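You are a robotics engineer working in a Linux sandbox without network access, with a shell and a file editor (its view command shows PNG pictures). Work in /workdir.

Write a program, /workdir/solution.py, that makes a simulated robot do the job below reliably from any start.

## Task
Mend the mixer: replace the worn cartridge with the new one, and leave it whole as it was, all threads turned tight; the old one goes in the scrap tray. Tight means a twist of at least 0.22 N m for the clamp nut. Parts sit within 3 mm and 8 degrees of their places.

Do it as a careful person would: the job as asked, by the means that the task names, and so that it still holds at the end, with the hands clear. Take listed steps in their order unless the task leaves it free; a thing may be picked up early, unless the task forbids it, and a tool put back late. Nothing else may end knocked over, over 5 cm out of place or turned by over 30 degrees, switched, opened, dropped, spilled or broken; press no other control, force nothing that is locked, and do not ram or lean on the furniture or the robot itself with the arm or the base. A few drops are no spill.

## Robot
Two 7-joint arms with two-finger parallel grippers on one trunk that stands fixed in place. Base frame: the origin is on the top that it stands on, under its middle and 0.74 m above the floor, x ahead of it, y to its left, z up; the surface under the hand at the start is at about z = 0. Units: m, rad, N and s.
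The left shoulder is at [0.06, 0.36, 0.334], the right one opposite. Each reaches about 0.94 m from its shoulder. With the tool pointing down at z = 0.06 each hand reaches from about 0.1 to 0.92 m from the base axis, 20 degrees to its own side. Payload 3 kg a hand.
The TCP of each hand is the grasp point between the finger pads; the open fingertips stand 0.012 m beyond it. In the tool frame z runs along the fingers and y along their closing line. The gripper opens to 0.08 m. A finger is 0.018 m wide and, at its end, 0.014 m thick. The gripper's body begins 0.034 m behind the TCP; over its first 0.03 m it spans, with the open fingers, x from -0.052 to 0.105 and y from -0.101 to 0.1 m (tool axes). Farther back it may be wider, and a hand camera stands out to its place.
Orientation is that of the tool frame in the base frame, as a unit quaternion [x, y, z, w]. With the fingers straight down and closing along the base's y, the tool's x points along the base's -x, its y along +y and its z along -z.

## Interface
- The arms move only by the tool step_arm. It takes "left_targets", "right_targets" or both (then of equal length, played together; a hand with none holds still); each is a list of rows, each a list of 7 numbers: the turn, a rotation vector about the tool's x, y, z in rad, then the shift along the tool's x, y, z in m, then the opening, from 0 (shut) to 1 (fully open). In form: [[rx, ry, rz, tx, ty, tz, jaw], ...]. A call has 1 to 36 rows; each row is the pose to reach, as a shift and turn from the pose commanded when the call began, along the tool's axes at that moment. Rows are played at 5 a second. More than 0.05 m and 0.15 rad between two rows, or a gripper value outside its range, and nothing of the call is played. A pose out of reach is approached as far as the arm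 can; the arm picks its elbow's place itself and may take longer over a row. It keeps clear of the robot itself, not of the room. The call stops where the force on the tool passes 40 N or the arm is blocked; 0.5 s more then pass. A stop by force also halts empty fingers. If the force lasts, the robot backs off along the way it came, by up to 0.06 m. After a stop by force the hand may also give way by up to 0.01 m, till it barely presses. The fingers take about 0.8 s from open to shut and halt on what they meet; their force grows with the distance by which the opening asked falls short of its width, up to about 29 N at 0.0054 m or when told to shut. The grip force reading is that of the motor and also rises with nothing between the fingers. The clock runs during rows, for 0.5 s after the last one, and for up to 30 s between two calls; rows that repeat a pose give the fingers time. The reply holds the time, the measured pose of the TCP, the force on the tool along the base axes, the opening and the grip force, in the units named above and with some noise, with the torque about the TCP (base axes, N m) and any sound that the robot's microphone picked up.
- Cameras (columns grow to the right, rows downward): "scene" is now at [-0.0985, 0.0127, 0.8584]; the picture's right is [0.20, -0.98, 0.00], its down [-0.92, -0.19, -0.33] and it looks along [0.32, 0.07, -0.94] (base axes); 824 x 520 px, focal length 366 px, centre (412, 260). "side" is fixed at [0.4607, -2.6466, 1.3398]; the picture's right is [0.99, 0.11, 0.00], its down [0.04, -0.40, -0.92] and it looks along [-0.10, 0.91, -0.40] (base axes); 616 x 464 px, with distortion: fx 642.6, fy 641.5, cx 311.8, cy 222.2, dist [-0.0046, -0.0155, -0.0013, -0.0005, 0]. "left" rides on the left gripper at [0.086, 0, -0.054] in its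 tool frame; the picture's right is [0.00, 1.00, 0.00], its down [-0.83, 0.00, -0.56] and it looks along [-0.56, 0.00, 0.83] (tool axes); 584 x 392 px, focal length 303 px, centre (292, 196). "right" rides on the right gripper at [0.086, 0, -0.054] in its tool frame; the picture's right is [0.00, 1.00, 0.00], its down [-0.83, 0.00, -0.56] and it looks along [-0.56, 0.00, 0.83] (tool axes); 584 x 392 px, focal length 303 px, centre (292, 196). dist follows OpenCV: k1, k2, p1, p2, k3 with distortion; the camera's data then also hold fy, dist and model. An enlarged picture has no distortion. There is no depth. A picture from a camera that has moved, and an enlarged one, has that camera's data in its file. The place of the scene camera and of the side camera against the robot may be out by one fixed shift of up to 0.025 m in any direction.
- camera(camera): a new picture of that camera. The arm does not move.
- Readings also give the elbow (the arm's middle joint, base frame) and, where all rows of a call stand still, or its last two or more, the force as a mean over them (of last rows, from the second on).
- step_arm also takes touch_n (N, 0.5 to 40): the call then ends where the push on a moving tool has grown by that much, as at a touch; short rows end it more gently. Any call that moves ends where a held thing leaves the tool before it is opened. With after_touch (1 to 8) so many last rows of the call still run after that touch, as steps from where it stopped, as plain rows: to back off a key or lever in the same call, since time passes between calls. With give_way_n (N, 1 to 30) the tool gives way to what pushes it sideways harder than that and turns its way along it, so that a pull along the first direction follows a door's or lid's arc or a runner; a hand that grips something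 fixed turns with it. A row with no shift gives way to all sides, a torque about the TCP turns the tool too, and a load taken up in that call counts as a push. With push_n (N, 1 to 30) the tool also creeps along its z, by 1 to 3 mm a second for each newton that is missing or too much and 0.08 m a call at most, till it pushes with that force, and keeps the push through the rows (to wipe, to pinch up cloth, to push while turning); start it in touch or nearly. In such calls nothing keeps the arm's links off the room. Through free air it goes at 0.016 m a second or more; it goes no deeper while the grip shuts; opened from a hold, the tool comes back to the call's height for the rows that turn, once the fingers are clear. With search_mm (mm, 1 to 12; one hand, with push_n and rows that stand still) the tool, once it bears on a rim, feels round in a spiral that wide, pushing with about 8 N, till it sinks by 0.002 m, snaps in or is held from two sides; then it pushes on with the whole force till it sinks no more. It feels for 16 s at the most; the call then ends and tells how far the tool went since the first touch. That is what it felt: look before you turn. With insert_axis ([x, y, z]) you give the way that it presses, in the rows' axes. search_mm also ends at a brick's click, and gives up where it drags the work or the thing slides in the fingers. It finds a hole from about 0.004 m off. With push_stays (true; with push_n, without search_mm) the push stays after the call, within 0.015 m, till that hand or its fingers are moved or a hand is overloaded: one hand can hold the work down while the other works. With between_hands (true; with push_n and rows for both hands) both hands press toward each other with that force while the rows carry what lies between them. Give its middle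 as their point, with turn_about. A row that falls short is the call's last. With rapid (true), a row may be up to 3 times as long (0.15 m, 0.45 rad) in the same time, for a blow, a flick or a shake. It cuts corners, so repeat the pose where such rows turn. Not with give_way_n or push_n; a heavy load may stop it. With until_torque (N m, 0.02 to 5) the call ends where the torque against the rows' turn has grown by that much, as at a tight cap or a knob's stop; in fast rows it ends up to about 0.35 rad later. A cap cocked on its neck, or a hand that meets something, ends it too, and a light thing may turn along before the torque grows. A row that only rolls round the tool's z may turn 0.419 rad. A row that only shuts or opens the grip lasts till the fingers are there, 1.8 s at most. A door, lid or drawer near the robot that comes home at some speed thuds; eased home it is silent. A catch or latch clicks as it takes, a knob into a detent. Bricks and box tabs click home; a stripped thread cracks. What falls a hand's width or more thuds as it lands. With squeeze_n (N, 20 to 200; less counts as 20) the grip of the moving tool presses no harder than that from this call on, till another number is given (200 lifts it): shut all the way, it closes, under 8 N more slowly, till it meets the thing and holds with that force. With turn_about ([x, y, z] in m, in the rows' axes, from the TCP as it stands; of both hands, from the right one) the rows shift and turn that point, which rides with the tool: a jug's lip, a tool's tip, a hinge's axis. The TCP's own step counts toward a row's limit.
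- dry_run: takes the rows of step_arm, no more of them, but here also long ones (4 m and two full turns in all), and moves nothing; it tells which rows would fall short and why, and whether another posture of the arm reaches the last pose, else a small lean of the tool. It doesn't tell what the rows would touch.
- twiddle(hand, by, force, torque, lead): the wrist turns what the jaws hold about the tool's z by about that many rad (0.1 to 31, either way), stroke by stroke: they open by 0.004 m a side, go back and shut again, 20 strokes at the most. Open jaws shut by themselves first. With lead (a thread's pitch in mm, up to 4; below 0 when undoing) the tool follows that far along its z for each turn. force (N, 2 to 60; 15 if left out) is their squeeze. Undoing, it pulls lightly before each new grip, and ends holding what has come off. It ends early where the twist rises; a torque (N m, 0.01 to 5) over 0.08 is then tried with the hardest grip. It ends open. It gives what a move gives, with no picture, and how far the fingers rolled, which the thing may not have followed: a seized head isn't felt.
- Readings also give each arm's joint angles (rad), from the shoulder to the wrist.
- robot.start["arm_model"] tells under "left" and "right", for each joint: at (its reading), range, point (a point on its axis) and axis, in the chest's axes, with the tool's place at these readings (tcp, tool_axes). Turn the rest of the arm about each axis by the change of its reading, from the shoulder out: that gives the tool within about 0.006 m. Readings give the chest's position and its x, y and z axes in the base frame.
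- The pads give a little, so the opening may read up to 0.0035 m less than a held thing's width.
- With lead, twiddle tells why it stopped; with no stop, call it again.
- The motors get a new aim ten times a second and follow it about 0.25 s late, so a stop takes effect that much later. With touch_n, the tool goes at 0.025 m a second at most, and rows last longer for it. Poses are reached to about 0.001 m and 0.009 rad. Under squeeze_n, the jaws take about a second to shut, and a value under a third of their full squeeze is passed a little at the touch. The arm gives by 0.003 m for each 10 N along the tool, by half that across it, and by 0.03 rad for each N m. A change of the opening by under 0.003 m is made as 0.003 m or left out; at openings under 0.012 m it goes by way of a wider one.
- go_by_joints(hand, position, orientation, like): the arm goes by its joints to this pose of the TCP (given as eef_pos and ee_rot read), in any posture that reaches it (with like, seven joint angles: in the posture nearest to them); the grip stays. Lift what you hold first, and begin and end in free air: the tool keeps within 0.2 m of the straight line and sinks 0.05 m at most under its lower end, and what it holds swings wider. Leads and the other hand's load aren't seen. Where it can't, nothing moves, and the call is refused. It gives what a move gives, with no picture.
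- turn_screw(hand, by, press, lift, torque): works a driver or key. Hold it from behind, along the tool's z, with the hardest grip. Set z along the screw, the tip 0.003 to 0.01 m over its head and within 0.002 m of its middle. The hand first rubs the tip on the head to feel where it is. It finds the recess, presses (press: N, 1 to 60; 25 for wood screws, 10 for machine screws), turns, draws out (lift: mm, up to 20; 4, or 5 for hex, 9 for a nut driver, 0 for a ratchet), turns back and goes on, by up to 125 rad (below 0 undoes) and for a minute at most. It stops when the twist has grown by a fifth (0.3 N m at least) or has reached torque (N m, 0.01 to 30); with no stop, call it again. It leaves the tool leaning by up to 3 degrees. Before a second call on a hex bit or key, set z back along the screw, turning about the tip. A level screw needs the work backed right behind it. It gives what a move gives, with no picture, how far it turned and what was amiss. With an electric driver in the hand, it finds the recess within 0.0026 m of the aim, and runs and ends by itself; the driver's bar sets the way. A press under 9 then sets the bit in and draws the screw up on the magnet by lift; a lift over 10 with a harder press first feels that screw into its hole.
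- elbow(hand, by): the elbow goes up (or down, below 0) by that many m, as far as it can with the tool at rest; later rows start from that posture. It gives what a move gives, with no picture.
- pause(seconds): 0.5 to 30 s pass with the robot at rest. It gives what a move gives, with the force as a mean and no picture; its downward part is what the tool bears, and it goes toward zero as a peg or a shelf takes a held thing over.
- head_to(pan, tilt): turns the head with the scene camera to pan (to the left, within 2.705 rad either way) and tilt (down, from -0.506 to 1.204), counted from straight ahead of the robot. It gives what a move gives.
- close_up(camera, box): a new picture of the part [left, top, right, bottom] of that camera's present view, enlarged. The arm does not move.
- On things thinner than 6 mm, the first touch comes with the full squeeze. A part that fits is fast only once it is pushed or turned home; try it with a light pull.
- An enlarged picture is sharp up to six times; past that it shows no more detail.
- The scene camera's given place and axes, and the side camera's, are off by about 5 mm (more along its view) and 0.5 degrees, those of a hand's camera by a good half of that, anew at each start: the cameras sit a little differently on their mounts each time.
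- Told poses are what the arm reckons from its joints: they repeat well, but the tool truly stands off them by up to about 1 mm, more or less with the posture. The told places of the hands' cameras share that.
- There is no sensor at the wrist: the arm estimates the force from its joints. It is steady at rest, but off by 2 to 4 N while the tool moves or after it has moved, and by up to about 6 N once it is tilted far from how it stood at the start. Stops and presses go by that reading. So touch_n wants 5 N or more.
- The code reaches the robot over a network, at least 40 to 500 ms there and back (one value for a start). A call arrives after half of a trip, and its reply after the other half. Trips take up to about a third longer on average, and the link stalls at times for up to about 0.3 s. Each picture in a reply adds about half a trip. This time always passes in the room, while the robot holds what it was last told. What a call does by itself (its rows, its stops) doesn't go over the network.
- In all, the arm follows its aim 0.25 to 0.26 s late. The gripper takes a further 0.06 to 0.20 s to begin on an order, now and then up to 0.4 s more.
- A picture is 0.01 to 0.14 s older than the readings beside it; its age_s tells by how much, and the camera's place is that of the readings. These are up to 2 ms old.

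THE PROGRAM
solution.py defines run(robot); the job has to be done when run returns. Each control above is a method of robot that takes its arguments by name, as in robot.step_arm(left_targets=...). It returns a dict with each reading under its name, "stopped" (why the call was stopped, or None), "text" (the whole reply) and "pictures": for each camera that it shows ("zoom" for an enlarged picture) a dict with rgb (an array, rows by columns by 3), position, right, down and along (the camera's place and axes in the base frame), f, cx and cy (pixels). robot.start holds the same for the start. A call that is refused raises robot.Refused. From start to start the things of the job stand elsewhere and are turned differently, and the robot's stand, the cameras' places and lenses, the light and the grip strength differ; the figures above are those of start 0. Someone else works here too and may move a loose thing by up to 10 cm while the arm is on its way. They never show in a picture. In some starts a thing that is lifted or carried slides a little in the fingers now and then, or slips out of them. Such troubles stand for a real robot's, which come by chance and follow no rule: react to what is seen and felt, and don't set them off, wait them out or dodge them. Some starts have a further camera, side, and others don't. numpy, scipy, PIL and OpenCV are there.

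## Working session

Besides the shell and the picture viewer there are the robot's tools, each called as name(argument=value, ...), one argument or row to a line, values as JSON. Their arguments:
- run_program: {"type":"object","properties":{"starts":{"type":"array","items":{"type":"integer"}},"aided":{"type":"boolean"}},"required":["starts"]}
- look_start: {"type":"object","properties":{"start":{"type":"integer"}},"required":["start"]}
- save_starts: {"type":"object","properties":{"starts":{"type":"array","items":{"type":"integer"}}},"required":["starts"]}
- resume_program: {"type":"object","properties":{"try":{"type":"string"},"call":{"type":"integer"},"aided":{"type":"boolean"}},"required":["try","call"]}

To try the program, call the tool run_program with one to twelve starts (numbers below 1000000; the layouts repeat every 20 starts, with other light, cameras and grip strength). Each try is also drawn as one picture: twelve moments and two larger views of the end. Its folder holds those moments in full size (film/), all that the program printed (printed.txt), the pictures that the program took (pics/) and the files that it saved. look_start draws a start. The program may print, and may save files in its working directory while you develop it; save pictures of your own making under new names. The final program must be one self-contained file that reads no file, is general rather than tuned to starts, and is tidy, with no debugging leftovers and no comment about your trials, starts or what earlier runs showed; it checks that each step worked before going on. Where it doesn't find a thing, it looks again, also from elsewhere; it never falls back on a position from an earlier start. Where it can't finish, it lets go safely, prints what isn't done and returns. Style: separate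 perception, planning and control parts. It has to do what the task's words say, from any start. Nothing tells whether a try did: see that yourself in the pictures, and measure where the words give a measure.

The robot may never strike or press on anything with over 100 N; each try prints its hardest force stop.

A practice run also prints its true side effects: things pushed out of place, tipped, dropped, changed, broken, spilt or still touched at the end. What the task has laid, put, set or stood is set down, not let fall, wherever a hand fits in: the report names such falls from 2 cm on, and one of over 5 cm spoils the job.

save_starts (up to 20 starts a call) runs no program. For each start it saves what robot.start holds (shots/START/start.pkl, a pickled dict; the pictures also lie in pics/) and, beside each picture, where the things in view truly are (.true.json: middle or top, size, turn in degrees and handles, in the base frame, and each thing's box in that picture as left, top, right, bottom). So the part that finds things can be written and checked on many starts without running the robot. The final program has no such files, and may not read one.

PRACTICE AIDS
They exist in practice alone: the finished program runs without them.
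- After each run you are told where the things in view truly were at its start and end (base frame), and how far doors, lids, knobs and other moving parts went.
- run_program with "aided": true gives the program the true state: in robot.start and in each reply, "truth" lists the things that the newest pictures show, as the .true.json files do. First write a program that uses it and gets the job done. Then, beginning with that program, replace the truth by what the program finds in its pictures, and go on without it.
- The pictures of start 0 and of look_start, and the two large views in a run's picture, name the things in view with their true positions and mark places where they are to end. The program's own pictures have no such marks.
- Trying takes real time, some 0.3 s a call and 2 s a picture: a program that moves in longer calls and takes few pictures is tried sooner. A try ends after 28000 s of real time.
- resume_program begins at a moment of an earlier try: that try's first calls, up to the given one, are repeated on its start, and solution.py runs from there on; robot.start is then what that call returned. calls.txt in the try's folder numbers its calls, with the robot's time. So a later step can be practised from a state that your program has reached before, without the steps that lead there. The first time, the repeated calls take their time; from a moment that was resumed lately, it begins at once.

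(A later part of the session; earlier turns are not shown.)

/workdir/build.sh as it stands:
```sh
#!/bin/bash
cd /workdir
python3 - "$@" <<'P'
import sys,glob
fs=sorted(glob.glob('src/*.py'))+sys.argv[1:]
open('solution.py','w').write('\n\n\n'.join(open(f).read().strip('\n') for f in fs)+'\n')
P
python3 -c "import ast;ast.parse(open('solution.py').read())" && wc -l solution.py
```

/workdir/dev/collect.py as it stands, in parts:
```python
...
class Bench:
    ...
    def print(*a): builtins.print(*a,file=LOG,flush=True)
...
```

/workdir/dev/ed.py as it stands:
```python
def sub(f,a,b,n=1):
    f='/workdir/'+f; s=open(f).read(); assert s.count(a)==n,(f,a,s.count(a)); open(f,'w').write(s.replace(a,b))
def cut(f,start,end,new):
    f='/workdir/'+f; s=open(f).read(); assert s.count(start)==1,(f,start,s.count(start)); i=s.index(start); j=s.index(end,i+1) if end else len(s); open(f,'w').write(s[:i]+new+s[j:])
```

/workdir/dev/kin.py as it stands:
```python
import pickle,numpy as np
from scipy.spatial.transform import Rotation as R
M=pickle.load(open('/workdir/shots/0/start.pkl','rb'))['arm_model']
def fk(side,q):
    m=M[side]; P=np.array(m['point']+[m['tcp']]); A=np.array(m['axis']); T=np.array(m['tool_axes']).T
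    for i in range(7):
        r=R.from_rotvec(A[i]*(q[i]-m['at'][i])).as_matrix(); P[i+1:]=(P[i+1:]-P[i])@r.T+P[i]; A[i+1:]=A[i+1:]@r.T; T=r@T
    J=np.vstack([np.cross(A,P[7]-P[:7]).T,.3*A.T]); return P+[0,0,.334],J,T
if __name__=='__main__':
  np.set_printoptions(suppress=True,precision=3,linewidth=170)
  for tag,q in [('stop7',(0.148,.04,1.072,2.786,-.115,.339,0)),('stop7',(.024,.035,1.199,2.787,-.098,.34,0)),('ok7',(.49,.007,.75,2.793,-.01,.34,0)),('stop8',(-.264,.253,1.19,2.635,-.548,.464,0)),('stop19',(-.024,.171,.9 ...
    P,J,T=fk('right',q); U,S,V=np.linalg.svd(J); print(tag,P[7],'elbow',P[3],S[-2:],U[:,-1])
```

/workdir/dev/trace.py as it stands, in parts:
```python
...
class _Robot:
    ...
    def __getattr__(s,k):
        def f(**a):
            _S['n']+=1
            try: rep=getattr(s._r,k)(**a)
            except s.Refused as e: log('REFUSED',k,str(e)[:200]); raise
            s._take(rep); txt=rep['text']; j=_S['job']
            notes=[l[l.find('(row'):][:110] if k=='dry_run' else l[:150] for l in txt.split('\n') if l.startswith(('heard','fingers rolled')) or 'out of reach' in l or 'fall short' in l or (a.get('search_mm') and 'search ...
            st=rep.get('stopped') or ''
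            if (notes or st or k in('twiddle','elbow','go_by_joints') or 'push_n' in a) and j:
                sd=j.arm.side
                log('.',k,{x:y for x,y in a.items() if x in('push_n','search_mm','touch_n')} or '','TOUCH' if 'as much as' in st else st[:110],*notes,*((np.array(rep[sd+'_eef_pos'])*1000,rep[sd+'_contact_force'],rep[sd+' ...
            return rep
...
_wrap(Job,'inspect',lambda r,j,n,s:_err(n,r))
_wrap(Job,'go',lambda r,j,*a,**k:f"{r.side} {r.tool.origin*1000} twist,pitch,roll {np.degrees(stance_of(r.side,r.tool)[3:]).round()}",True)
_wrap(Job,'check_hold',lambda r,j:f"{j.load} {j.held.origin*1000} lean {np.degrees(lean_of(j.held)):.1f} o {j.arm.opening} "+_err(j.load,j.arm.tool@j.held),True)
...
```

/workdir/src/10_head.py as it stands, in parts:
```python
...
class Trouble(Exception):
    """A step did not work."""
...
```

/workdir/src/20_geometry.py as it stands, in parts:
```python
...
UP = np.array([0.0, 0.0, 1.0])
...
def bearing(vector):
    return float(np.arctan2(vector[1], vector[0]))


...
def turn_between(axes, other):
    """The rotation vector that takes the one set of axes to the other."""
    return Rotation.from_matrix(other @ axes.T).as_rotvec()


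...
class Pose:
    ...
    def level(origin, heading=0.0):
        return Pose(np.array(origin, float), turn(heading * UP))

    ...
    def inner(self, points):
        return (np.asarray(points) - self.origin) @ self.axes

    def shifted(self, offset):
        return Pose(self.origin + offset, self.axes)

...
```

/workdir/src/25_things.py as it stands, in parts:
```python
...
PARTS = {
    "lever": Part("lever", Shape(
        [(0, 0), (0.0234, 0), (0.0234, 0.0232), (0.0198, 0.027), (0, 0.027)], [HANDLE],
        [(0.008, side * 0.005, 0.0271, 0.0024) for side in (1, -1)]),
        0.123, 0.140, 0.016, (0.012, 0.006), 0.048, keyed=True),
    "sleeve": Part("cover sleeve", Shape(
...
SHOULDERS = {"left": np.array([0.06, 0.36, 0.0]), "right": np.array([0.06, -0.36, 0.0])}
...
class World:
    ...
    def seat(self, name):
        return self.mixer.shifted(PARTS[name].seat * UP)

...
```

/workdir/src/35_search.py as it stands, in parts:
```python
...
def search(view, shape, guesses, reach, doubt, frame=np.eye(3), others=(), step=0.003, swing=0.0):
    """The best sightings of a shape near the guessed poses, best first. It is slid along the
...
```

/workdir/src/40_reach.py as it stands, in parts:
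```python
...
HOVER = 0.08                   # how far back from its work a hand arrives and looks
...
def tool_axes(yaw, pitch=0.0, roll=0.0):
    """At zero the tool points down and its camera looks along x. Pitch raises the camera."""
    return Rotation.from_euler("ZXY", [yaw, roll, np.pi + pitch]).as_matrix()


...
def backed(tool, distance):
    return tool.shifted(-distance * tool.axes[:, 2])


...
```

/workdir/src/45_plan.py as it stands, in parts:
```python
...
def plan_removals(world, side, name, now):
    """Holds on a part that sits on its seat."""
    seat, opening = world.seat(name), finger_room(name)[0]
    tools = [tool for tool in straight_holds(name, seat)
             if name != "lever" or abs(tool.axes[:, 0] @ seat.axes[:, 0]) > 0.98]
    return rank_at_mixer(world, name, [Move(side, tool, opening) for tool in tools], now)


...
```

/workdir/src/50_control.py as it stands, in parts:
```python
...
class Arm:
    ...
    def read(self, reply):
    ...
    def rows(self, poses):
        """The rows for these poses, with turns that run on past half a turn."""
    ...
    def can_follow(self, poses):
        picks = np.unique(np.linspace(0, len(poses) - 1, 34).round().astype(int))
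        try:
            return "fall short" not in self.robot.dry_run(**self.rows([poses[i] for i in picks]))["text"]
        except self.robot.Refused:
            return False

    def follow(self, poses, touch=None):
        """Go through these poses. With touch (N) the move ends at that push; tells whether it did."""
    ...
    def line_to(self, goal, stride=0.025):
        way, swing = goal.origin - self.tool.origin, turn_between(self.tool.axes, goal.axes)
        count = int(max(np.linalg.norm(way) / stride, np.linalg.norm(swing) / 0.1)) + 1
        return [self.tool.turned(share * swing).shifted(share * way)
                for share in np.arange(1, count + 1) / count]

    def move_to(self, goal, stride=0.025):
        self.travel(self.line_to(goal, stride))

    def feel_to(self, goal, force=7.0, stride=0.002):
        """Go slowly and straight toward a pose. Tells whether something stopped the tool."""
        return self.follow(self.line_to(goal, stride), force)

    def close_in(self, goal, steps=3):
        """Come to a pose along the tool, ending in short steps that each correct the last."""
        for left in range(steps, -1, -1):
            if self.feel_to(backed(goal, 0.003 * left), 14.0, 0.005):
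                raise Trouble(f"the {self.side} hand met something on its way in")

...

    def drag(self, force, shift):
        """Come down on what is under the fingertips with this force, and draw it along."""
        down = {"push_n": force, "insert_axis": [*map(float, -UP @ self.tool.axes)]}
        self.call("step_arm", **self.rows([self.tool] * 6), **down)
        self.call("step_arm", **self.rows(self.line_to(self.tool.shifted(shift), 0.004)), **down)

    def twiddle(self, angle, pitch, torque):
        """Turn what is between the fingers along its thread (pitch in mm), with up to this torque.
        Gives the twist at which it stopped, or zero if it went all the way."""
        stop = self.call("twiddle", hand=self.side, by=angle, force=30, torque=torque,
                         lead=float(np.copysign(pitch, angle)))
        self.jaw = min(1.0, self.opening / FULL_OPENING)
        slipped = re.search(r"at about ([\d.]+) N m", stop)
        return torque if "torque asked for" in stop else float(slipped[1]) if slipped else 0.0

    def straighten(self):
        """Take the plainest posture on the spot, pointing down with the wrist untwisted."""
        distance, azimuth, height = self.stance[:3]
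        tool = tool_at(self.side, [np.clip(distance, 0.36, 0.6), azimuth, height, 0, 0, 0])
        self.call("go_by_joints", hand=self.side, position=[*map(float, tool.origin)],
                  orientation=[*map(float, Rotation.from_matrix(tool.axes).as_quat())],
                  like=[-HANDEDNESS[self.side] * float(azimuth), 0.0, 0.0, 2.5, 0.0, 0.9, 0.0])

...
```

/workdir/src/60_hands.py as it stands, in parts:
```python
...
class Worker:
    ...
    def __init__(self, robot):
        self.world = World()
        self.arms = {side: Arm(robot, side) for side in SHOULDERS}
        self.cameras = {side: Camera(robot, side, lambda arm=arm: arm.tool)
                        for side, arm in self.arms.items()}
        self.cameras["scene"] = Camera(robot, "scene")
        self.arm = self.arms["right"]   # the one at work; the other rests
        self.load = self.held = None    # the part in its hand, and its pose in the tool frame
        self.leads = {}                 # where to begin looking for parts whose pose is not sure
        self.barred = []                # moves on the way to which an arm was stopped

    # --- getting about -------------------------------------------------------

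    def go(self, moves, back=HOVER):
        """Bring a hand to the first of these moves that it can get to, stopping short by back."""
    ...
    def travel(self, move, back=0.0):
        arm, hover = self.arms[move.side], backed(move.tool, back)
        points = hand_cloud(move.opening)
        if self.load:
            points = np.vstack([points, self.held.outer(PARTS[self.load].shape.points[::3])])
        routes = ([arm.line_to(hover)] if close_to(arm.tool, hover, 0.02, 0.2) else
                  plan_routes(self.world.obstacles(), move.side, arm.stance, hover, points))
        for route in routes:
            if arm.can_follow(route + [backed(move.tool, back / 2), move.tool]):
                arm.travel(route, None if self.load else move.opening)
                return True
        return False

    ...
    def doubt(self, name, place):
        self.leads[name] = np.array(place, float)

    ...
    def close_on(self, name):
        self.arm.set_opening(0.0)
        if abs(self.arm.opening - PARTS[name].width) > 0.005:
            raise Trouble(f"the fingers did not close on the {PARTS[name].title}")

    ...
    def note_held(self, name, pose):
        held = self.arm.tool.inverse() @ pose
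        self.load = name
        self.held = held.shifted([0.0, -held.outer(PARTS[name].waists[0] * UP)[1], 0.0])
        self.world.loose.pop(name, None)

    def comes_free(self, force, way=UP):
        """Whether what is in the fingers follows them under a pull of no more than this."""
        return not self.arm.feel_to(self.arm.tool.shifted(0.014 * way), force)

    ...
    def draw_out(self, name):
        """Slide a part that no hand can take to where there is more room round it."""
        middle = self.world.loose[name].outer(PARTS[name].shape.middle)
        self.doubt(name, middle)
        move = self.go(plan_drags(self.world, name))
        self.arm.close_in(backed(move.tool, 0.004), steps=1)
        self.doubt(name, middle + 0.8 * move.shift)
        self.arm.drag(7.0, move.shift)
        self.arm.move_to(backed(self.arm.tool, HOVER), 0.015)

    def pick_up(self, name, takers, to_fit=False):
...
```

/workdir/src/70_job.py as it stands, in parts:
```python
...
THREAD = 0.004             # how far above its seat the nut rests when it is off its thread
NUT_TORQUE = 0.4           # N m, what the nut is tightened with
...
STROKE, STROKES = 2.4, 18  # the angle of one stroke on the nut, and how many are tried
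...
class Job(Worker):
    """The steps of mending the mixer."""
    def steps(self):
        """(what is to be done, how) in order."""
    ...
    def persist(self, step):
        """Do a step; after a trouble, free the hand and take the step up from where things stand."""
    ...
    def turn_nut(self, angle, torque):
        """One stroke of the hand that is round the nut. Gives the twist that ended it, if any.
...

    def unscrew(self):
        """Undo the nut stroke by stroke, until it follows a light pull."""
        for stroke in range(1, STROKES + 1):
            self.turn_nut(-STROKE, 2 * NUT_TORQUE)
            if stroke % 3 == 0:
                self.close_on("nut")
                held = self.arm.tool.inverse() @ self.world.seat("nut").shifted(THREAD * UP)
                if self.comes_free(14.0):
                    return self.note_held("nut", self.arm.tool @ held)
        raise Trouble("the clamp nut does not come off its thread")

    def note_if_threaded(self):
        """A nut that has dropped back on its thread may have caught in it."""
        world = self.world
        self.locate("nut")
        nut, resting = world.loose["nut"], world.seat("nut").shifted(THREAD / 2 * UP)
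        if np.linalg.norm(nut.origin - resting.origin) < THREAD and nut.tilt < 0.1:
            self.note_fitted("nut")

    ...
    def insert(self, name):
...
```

```bash
cd /workdir && python - <<'E'
import sys; sys.path.insert(0,'dev')
from ed import *
cut('src/50_control.py','    def drag(self, force, shift):','    def twiddle(self','')
sub('src/60_hands.py','''        self.arm.close_in(backed(move.tool, 0.004), steps=1)
        self.doubt(name, middle + 0.8 * move.shift)
        self.arm.drag(7.0, move.shift)
        self.arm.move_to(backed(self.arm.tool, HOVER), 0.015)
''','''        arm = self.arm
        arm.close_in(backed(move.tool, 0.006), steps=1)
        arm.feel_to(arm.tool.shifted(-0.014 * UP))
        self.doubt(name, middle + 0.8 * move.shift)
        arm.follow([pose.shifted(-0.002 * UP)   # the arm's give makes that a light pressure
                    for pose in arm.line_to(arm.tool.shifted(move.shift), 0.004)])
        arm.move_to(backed(arm.tool, HOVER), 0.015)
''')
sub('src/60_hands.py','''        for route in routes:
            if arm.can_follow(route + [backed(move.tool, back / 2), move.tool]):
''','''        work = [backed(move.tool, back / 2), move.tool]
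        if move.shift is not None:
            work += [move.tool.shifted(share * move.shift) for share in (0.5, 1.0)]
        for route in routes:
            if arm.can_follow(route + work):
''')
cut('src/70_job.py','    def unscrew(self):','    def note_if_threaded','''    def unscrew(self):
        """Undo the nut stroke by stroke, until it follows a light pull."""
        arm, part = self.arm, PARTS["nut"]
        for stroke in range(1, STROKES + 1):
            self.turn_nut(-STROKE, 2 * NUT_TORQUE)
            if stroke % 3 == 0 or arm.opening < part.width + 0.003:
                self.close_on("nut")
                if self.comes_free(14.0):
                    return self.note_held("nut", Pose.level(arm.tool.origin - part.grip * UP))
        raise Trouble("the clamp nut does not come off its thread")

''')
sub('src/60_hands.py','return not self.arm.feel_to(self.arm.tool.shifted(0.014 * way), force)','return not self.arm.feel_to(self.arm.tool.shifted(0.014 * way), force, 0.001)')
sub('dev/trace.py',"rep[sd+'_joint angles'] if k in('twiddle','elbow','go_by_joints') else ''","'q',*np.round(rep[sd+'_joint angles'][:3],2)")
sub('dev/trace.py','''[3:]).round()}",True)''','''[3:]).round()} q {' '.join('%.2f'%x for x in j.arm.joints[:3])}",True)''')
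E
cat > dev/p_grip.py <<'E'
def run(robot):
    robot=_Robot(robot); job=Job(robot); W=job.world
    def q(): return ' '.join('%.2f'%x for x in job.arm.joints[:5])
    def raw(tag,poses,**k):
        arm=job.arm; rep=robot.step_arm(**arm.rows(poses),**k); arm.read(rep); st=rep['stopped'] or ''
        return np.linalg.norm(rep['right_contact_force']),(re.search(r'at (\d+) N',st) or [0,''])[1]
    def trial(tag,off,**k):
        arm=job.arm; place=W.seat('nut').origin+(THREAD+PARTS['nut'].grip)*UP
        t=Pose(place,tool_axes(bearing(place-SHOULDERS['right'])+off[1])); t=t.shifted(off[0]*t.axes[:,1])
        arm.move_to(t); arm.close_in(t,steps=0); p0=arm.tool
        arm.jaw=0.; out=[raw(tag,[arm.tool],**k)]; p1=arm.tool
        for i in range(4): out.append(raw(tag,[arm.tool]))
        print(tag,off,'moved',p0.inner(p1.origin)*1000,'%.1f'%(1000*np.linalg.norm(turn_between(p0.axes,p1.axes))),' '.join('%.0f%s'%(f,'!'+s if s else '') for f,s in out),'q',q())
        arm.jaw=.06/.08; raw(tag,[arm.tool])
    try:
        for _,step in list(job.steps())[:3]: job.persist(step)
        for rnd in range(2):
            move=job.go(plan_removals(W,'right','nut',job.arm.tool)); arm=job.arm; print('hover',q())
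            if rnd:
                arm.move_to(arm.tool.shifted(.1*UP)); arm.straighten(); print('straight',q()); arm.move_to(backed(move.tool,HOVER)); print('hover',q())
            arm.close_in(move.tool.shifted(THREAD*UP)); print('at',q())
            for tw in (0.,1.2):
                for off in (0.,.001,-.001):
                    trial('plain',(off,tw))
                    trial('give ',(off,tw),give_way_n=6)
            arm.move_to(arm.tool.shifted(HOVER*UP))
    except Exception: print(_tb.format_exc()[-900:])
E
./build.sh dev/trace.py dev/p_grip.py
```

```text
2391 solution.py
```

run_program(
  starts=[7],
  aided=true,
)

```text
start 7: the program ran to its end; ended at 326 s after 269 calls; force stops 5, the hardest at 109 N; side effects: none; picture: runs/027_start7/film.png
truly, at the start (base frame, m): new cartridge middle [0.217, 0.182, 0.036], turned -145.0 degrees; cover sleeve middle [0.182, 0.0, 0.104], turned -90.0 degrees; mixer lever middle [0.152, 0.0, 0.139], turned -90.0 degrees; scrap tray top [0.159, -0.24, 0.004], turned -98.0 degrees; mixer leaflet middle [0.505, 0.009, 0.133], turned -84.0 degrees
truly, at the end (base frame, m): new cartridge middle [0.217, 0.182, 0.036], turned -145.0 degrees; clamp nut middle [0.182, 0.0, 0.103], turned -85.0 degrees; cover sleeve middle [0.32, 0.08, 0.016], turned -85.0 degrees; mixer lever middle [0.29, -0.023, 0.016], turned -85.0 degrees; worn cartridge middle [0.18, 0.0, 0.104], turned -90.0 degrees; scrap tray middle [0.159, -0.24, 0.014], turned -98.0 degrees; mixer leaflet middle [0.505, 0.009, 0.133], turned -84.0 degrees
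hover 0.49 -0.33 0.82 2.76 0.40
at 0.30 0.01 0.94 2.79 -0.04
plain (0.0, 0.0) moved [ 0.5  0.2 -0.7] 11.6 2 1 2 1 2 q 0.31 0.00 0.94 2.79 -0.01
give  (0.0, 0.0) moved [ 0.3 -0.9 -0. ] 10.2 6 6 7 5 5 q 0.31 0.00 0.94 2.79 -0.01
plain (0.001, 0.0) moved [ 0.1 -0.7 -0. ] 3.4 5 5 4 5 6 q 0.31 0.00 0.94 2.79 0.00
give  (0.001, 0.0) moved [-0.5 -1.3  0.1] 2.8 3 5 5 3 3 q 0.30 0.01 0.94 2.79 -0.01
plain (-0.001, 0.0) moved [0.  0.1 0. ] 0.0 2 2 4 2 2 q 0.31 0.00 0.94 2.79 -0.01
give  (-0.001, 0.0) moved [0.2 0.7 0.3] 3.3 3 4 4 3 5 q 0.31 0.01 0.93 2.79 -0.02
plain (0.0, 1.2) moved [ 0.7 -0.4  0.2] 8.5 7 4 7 14 4 q 0.32 0.00 0.93 2.79 -0.00
give  (0.0, 1.2) moved [0.3 0.3 0.1] 4.5 10 9 11 18 5 q 0.32 0.01 0.93 2.79 -0.02
plain (0.001, 1.2) moved [ 0.  -1.2 -0.7] 4.0 5 5 3 8 8 q 0.32 -0.00 0.93 2.79 -0.01
give  (0.001, 1.2) moved [ 0.2 -1.   0.1] 0.0 1!109 12 2 8 16 q 0.32 0.01 0.93 2.79 -0.02
plain (-0.001, 1.2) moved [-0.1  1.3  0.8] 9.3 9 11 16 16 13 q 0.32 0.01 0.93 2.79 -0.00
give  (-0.001, 1.2) moved [0.2 1.5 0.7] 2.0 4 11 16 5 19 q 0.32 0.01 0.92 2.79 -0.02
hover 0.36 -0.39 0.96 2.75 0.51
straight 1.22 -0.46 0.03 2.66 0.02
hover 1.28 -0.24 -0.04 2.77 -0.01
at 1.27 0.00 -0.02 2.79 0.01
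plain (0.0, 0.0) moved [-0.  -0.9  0.2] 5.7 2 2 2 2 2 q 1.25 0.00 -0.01 2.79 0.01
give  (0.0, 0.0) moved [-0.1  0.3 -0.1] 2.8 1 1 1 1 1 q 1.25 0.00 -0.01 2.79 0.01
plain (0.001, 0.0) moved [ 0.3 -1.4  1.2] 10.2 3 3 3 3 3 q 1.25 0.01 -0.01 2.79 0.01
give  (0.001, 0.0) moved [-0.2 -1.1 -0.3] 2.3 5 5 5 5 5 q 1.25 0.01 -0.01 2.78 0.00
plain (-0.001, 0.0) moved [-0.   0.5 -0. ] 2.0 1 1 1 1 1 q 1.25 0.00 -0.01 2.79 -0.01
give  (-0.001, 0.0) moved [-0.2  1.1 -0.9] 7.2 3 3 3 4 3 q 1.25 0.00 -0.00 2.79 -0.01
plain (0.0, 1.2) moved [ 0.1  0.1 -0. ] 0.0 1 2 2 2 2 q 1.21 0.00 0.03 2.79 -0.01
give  (0.0, 1.2) moved [-0.2 -0.4 -0.2] 9.6 1 2 1 0 0 q 1.21 0.00 0.03 2.79 -0.01
plain (0.001, 1.2) moved [ 0.4 -1.4  0. ] 3.4 5 6 5 6 6 q 1.21 -0.00 0.04 2.79 -0.01
give  (0.001, 1.2) moved [-0.3 -0.5 -0.3] 3.3 5 4 4 5 4 q 1.21 0.00 0.04 2.79 0.01
plain (-0.001, 1.2) moved [0.  1.1 0.6] 11.5 6 5 6 5 5 q 1.21 0.00 0.04 2.79 -0.01
give  (-0.001, 1.2) moved [-0.   0.9  0.4] 2.0 4 4 4 4 5 q 1.21 0.01 0.04 2.79 0.02
```

```bash
cd /workdir
W=200 ./lg 027_start7 "limit|= go|unwind|go_by" | sed 's/stopped in row.*its limit/LIMIT/; s/(the readings[^[]*//' | head -40
```

```text
## 027_start7
 8 18.7 = go right [165.2 -5.4 210. ] twist,pitch,roll [28. -0. 0.] q 0.61 -0.44 0.73
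 11 23.0 = go right [182.6 -0.2 210. ] twist,pitch,roll [-64. -0. 0.] q 0.84 -0.33 0.42
 15 29.6 = go right [182.6 -0.2 210. ] twist,pitch,roll [94. -0. 0.] q 0.36 -0.49 0.94
 24 49.2 = go right [181.8 0.6 139. ] twist,pitch,roll [61. -0. 0.] q 0.51 -0.44 0.78
 34 65.5 = go right [319.3 -20.2 16.5] twist,pitch,roll [38. -0. 0.] q 0.21 0.19 0.65
 43 78.5 = go right [181.8 0.6 106. ] twist,pitch,roll [31. -0. 0.] q 0.52 -0.33 0.79
 53 95.0 = go right [319.6 79.6 19.1] twist,pitch,roll [14. -0. -0.] q 0.36 0.39 0.63
 62 108.3 = go right [181.8 0.6 106.5] twist,pitch,roll [21. -0. -0.] q 0.49 -0.33 0.82
 122 170.1 . step_arm LIMIT at 60 N [182.3 0.4 110.6] [0.9, -0.9, 0.3] q 0.32 0.0 0.93
 130 178.1 . step_arm LIMIT at 49 N [181.6 0.8 110.3] [-0.4, 0.7, -1.2] q 0.32 0.0 0.93
 141 189.0 . step_arm LIMIT at 109 N [181.8 0.7 110.4] [-0.3, -0.1, -0.9] q 0.32 0.0 0.92
 146 195.1 . step_arm LIMIT at 45 N [181.8 0.8 110.3] [0.5, -2.0, 0.2] q 0.32 0.0 0.92
 165 216.3 = go right [181.8 0.6 106.5] twist,pitch,roll [-29. -0. 0.] q 0.36 -0.39 0.96
 167 220.2 . go_by_joints [181.6 1.2 286.6] [1.2, -1.0, -1.4] q 1.22 -0.46 0.03
 252 309.1 . step_arm LIMIT at 40 N [181.6 0.5 110.3] [-1.1, -0.9, -1.7] q 1.21 0.0 0.04
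```

```bash
cd /workdir/dev && cat > kin3.py <<'E'
from kin import *
from scipy.optimize import least_squares
np.set_printoptions(suppress=True,precision=2,linewidth=170)
def ik(p,q3,q0):
    def f(x):
        q=np.r_[x[:2],q3,x[2:]]; P,J,T=fk('right',q)
        az=np.arctan2(p[1]+.36,p[0]-.06); want=R.from_euler('ZXY',[az,0,np.pi]).as_matrix()
        return np.r_[P[7]-p,.3*R.from_matrix(T@want.T).as_rotvec()]
    s=least_squares(f,np.delete(q0,2)); return np.r_[s.x[:2],q3,s.x[2:]],s.cost
for r in (.33,.38,.42,.46,.51,.56):
  for z in (.02,.11,.22):
    p=np.array([.06+r*np.cos(1.1),-.36+r*np.sin(1.1),z]); q=np.array([1.1,0,0,2.7,0,.4,0]); out=''
    for q3 in (0,.3,.45,.6,.75,.9,1.1):
        q,c=ik(p,q3,q); P,J,T=fk('right',q); J=J.copy(); J[3:]/=.3
        A=np.linalg.pinv(J.T); out+=' %.2f:%4.1f(%.2f)'%(q3,np.linalg.svd(A[:3])[1][0],q[1])
    print(r,z,out)
E
python kin3.py
```

```text
0.33 0.02  0.00: 5.7(0.29) 0.30:16.3(0.35) 0.45: 8.5(0.53) 0.60:10.4(0.55) 0.75:11.4(0.60) 0.90:10.7(0.68) 1.10: 7.6(0.93)
0.33 0.11  0.00: 6.2(-0.11) 0.30: 7.8(-0.12) 0.45: 9.5(-0.12) 0.60:11.4(-0.13) 0.75:13.4(-0.15) 0.90:15.3(-0.16) 1.10:17.2(-0.20)
0.33 0.22  0.00: 5.8(-0.51) 0.30: 6.0(-0.52) 0.45: 6.3(-0.55) 0.60: 6.6(-0.59) 0.75: 7.0(-0.65) 0.90: 7.2(-0.74) 1.10: 6.9(-0.96)
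0.38 0.02  0.00: 4.9(0.34) 0.30:11.6(0.38) 0.45:11.7(0.42) 0.60:10.8(0.47) 0.75: 9.6(0.54) 0.90: 8.3(0.64) 1.10: 6.5(0.91)
0.38 0.11  0.00: 5.2(0.00) 0.30: 7.2(0.00) 0.45: 9.3(0.00) 0.60:12.0(0.00) 0.75:15.7(0.00) 0.90:20.7(0.00) 1.10:31.7(0.01)
0.38 0.22  0.00: 5.0(-0.33) 0.30: 5.3(-0.34) 0.45: 5.7(-0.36) 0.60: 6.3(-0.39) 0.75: 6.8(-0.43) 0.90: 7.3(-0.50) 1.10: 7.4(-0.66)
0.42 0.02  0.00: 4.5(0.39) 0.30: 8.2(0.42) 0.45: 8.8(0.46) 0.60: 8.6(0.51) 0.75: 7.9(0.59) 0.90: 7.0(0.71) 1.10: 5.6(0.97)
0.42 0.11  0.00: 4.6(0.09) 0.30: 6.4(0.09) 0.45: 8.1(0.10) 0.60:10.3(0.11) 0.75:12.9(0.13) 0.90:15.8(0.15) 1.10:17.7(0.23)
0.42 0.22  0.00: 4.5(-0.21) 0.30: 5.0(-0.22) 0.45: 5.6(-0.23) 0.60: 6.3(-0.25) 0.75: 7.2(-0.28) 0.90: 8.1(-0.32) 1.10: 8.7(-0.43)
0.46 0.02  0.00: 4.3(0.44) 0.30: 6.2(0.47) 0.45: 6.8(0.51) 0.60: 6.9(0.57) 0.75: 6.5(0.65) 0.90: 6.0(0.77) 1.10: 5.1(1.03)
0.46 0.11  0.00: 4.4(0.17) 0.30: 5.6(0.18) 0.45: 6.8(0.20) 0.60: 8.2(0.22) 0.75: 9.6(0.25) 0.90:10.6(0.30) 1.10: 9.9(0.44)
0.46 0.22  0.00: 4.3(-0.09) 0.30: 4.8(-0.10) 0.45: 5.4(-0.10) 0.60: 6.3(-0.11) 0.75: 7.6(-0.13) 0.90: 9.1(-0.15) 1.10:11.7(-0.20)
0.51 0.02  0.00: 4.4(0.52) 0.30: 4.8(0.55) 0.45: 5.3(0.59) 0.60: 5.4(0.65) 0.75: 5.3(0.73) 0.90: 5.1(0.85) 1.10: 4.8(1.10)
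0.51 0.11  0.00: 4.4(0.28) 0.30: 4.9(0.29) 0.45: 5.6(0.31) 0.60: 6.4(0.34) 0.75: 7.0(0.39) 0.90: 7.3(0.47) 1.10: 6.6(0.64)
0.51 0.22  0.00: 4.4(0.04) 0.30: 4.8(0.05) 0.45: 5.3(0.05) 0.60: 6.2(0.05) 0.75: 7.4(0.06) 0.90: 9.2(0.07) 1.10:13.1(0.10)
0.56 0.02  0.00: 4.7(0.60) 0.30: 4.8(0.63) 0.45: 4.9(0.67) 0.60: 5.0(0.74) 0.75: 5.0(0.82) 0.90: 5.0(0.94) 1.10: 4.8(1.17)
0.56 0.11  0.00: 4.6(0.39) 0.30: 4.8(0.40) 0.45: 5.1(0.43) 0.60: 5.5(0.47) 0.75: 5.8(0.53) 0.90: 5.9(0.62) 1.10: 5.6(0.80)
0.56 0.22  0.00: 4.7(0.18) 0.30: 4.9(0.18) 0.45: 5.3(0.19) 0.60: 5.9(0.21) 0.75: 6.7(0.24) 0.90: 7.6(0.28) 1.10: 8.5(0.37)
```

```bash
cd /workdir/dev && cat > kin4.py <<'E'
from kin import *
from scipy.optimize import least_squares
np.set_printoptions(suppress=True,precision=2,linewidth=170)
def ik(p,want,q3,q0):
    def f(x):
        q=np.r_[x[:2],q3,x[2:]]; P,J,T=fk('right',q)
        return np.r_[P[7]-p,.3*R.from_matrix(T@want.T).as_rotvec()]
    s=least_squares(f,np.delete(q0,2)); return np.r_[s.x[:2],q3,s.x[2:]],s.cost
for r,z in ((.38,.19),(.38,.15),(.34,.1),(.42,.1),(.46,.19),(.51,.1),(.56,.1),(.65,.1)):
    az=1.1; p=np.array([.06+r*np.cos(az),-.36+r*np.sin(az),z]); want=R.from_euler('ZXY',[az,0,np.pi]).as_matrix()
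    q0,_=ik(p,want,0,np.array([1.1,0,0,2.7,0,.4,0])); q=q0; out=''
    for q3 in (.2,.4,.6,.8,1.,1.2):
        q,c=ik(p,want,q3,q); D=np.array([fk('right',q+(q0-q)*s)[0][7]-p for s in np.linspace(0,1,21)])
        out+=' | %.1f: xy %.0f dz %.0f..%.0f'%(q3,1000*np.linalg.norm(D[:,:2],axis=1).max(),1000*D[:,2].min(),1000*D[:,2].max())
    print(r,z,out)
E
python kin4.py
```

```text
0.38 0.19  | 0.2: xy 0 dz -0..0 | 0.4: xy 1 dz -0..2 | 0.6: xy 1 dz -0..5 | 0.8: xy 3 dz -0..10 | 1.0: xy 5 dz -0..20 | 1.2: xy 9 dz -0..40
0.38 0.15  | 0.2: xy 0 dz -0..0 | 0.4: xy 0 dz -0..1 | 0.6: xy 1 dz -0..3 | 0.8: xy 3 dz -0..5 | 1.0: xy 5 dz -0..11 | 1.2: xy 9 dz -0..21
0.34 0.1  | 0.2: xy 0 dz 0..0 | 0.4: xy 0 dz 0..0 | 0.6: xy 1 dz 0..1 | 0.8: xy 1 dz -0..2 | 1.0: xy 3 dz 0..3 | 1.2: xy 5 dz 0..7
0.42 0.1  | 0.2: xy 0 dz -0..0 | 0.4: xy 1 dz -1..0 | 0.6: xy 2 dz -3..-0 | 0.8: xy 4 dz -7..-0 | 1.0: xy 10 dz -16..0 | 1.2: xy 29 dz -40..0
0.46 0.19  | 0.2: xy 0 dz 0..0 | 0.4: xy 0 dz -0..0 | 0.6: xy 0 dz 0..1 | 0.8: xy 1 dz -0..2 | 1.0: xy 1 dz -0..3 | 1.2: xy 2 dz 0..7
0.51 0.1  | 0.2: xy 0 dz -1..0 | 0.4: xy 2 dz -4..0 | 0.6: xy 5 dz -9..0 | 0.8: xy 12 dz -20..0 | 1.0: xy 27 dz -40..0 | 1.2: xy 62 dz -76..0
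0.56 0.1  | 0.2: xy 1 dz -1..0 | 0.4: xy 3 dz -5..0 | 0.6: xy 7 dz -13..0 | 0.8: xy 16 dz -27..0 | 1.0: xy 34 dz -50..0 | 1.2: xy 72 dz -86..0
0.65 0.1  | 0.2: xy 1 dz -2..0 | 0.4: xy 4 dz -7..0 | 0.6: xy 10 dz -18..0 | 0.8: xy 21 dz -35..0 | 1.0: xy 42 dz -60..0 | 1.2: xy 77 dz -92..0
```

```bash
cd /workdir && wc -l src/*.py && cat build.sh
```

```text
    36 src/10_head.py
   217 src/20_geometry.py
   161 src/25_things.py
   187 src/30_view.py
   132 src/35_search.py
   126 src/38_find.py
   140 src/39_eyes.py
   196 src/40_reach.py
   260 src/45_plan.py
   135 src/50_control.py
   393 src/60_hands.py
   266 src/70_job.py
  2249 total
#!/bin/bash
cd /workdir
python3 - "$@" <<'P'
import sys,glob
fs=sorted(glob.glob('src/*.py'))+sys.argv[1:]
open('solution.py','w').write('\n\n\n'.join(open(f).read().strip('\n') for f in fs)+'\n')
P
python3 -c "import ast;ast.parse(open('solution.py').read())" && wc -l solution.py
```

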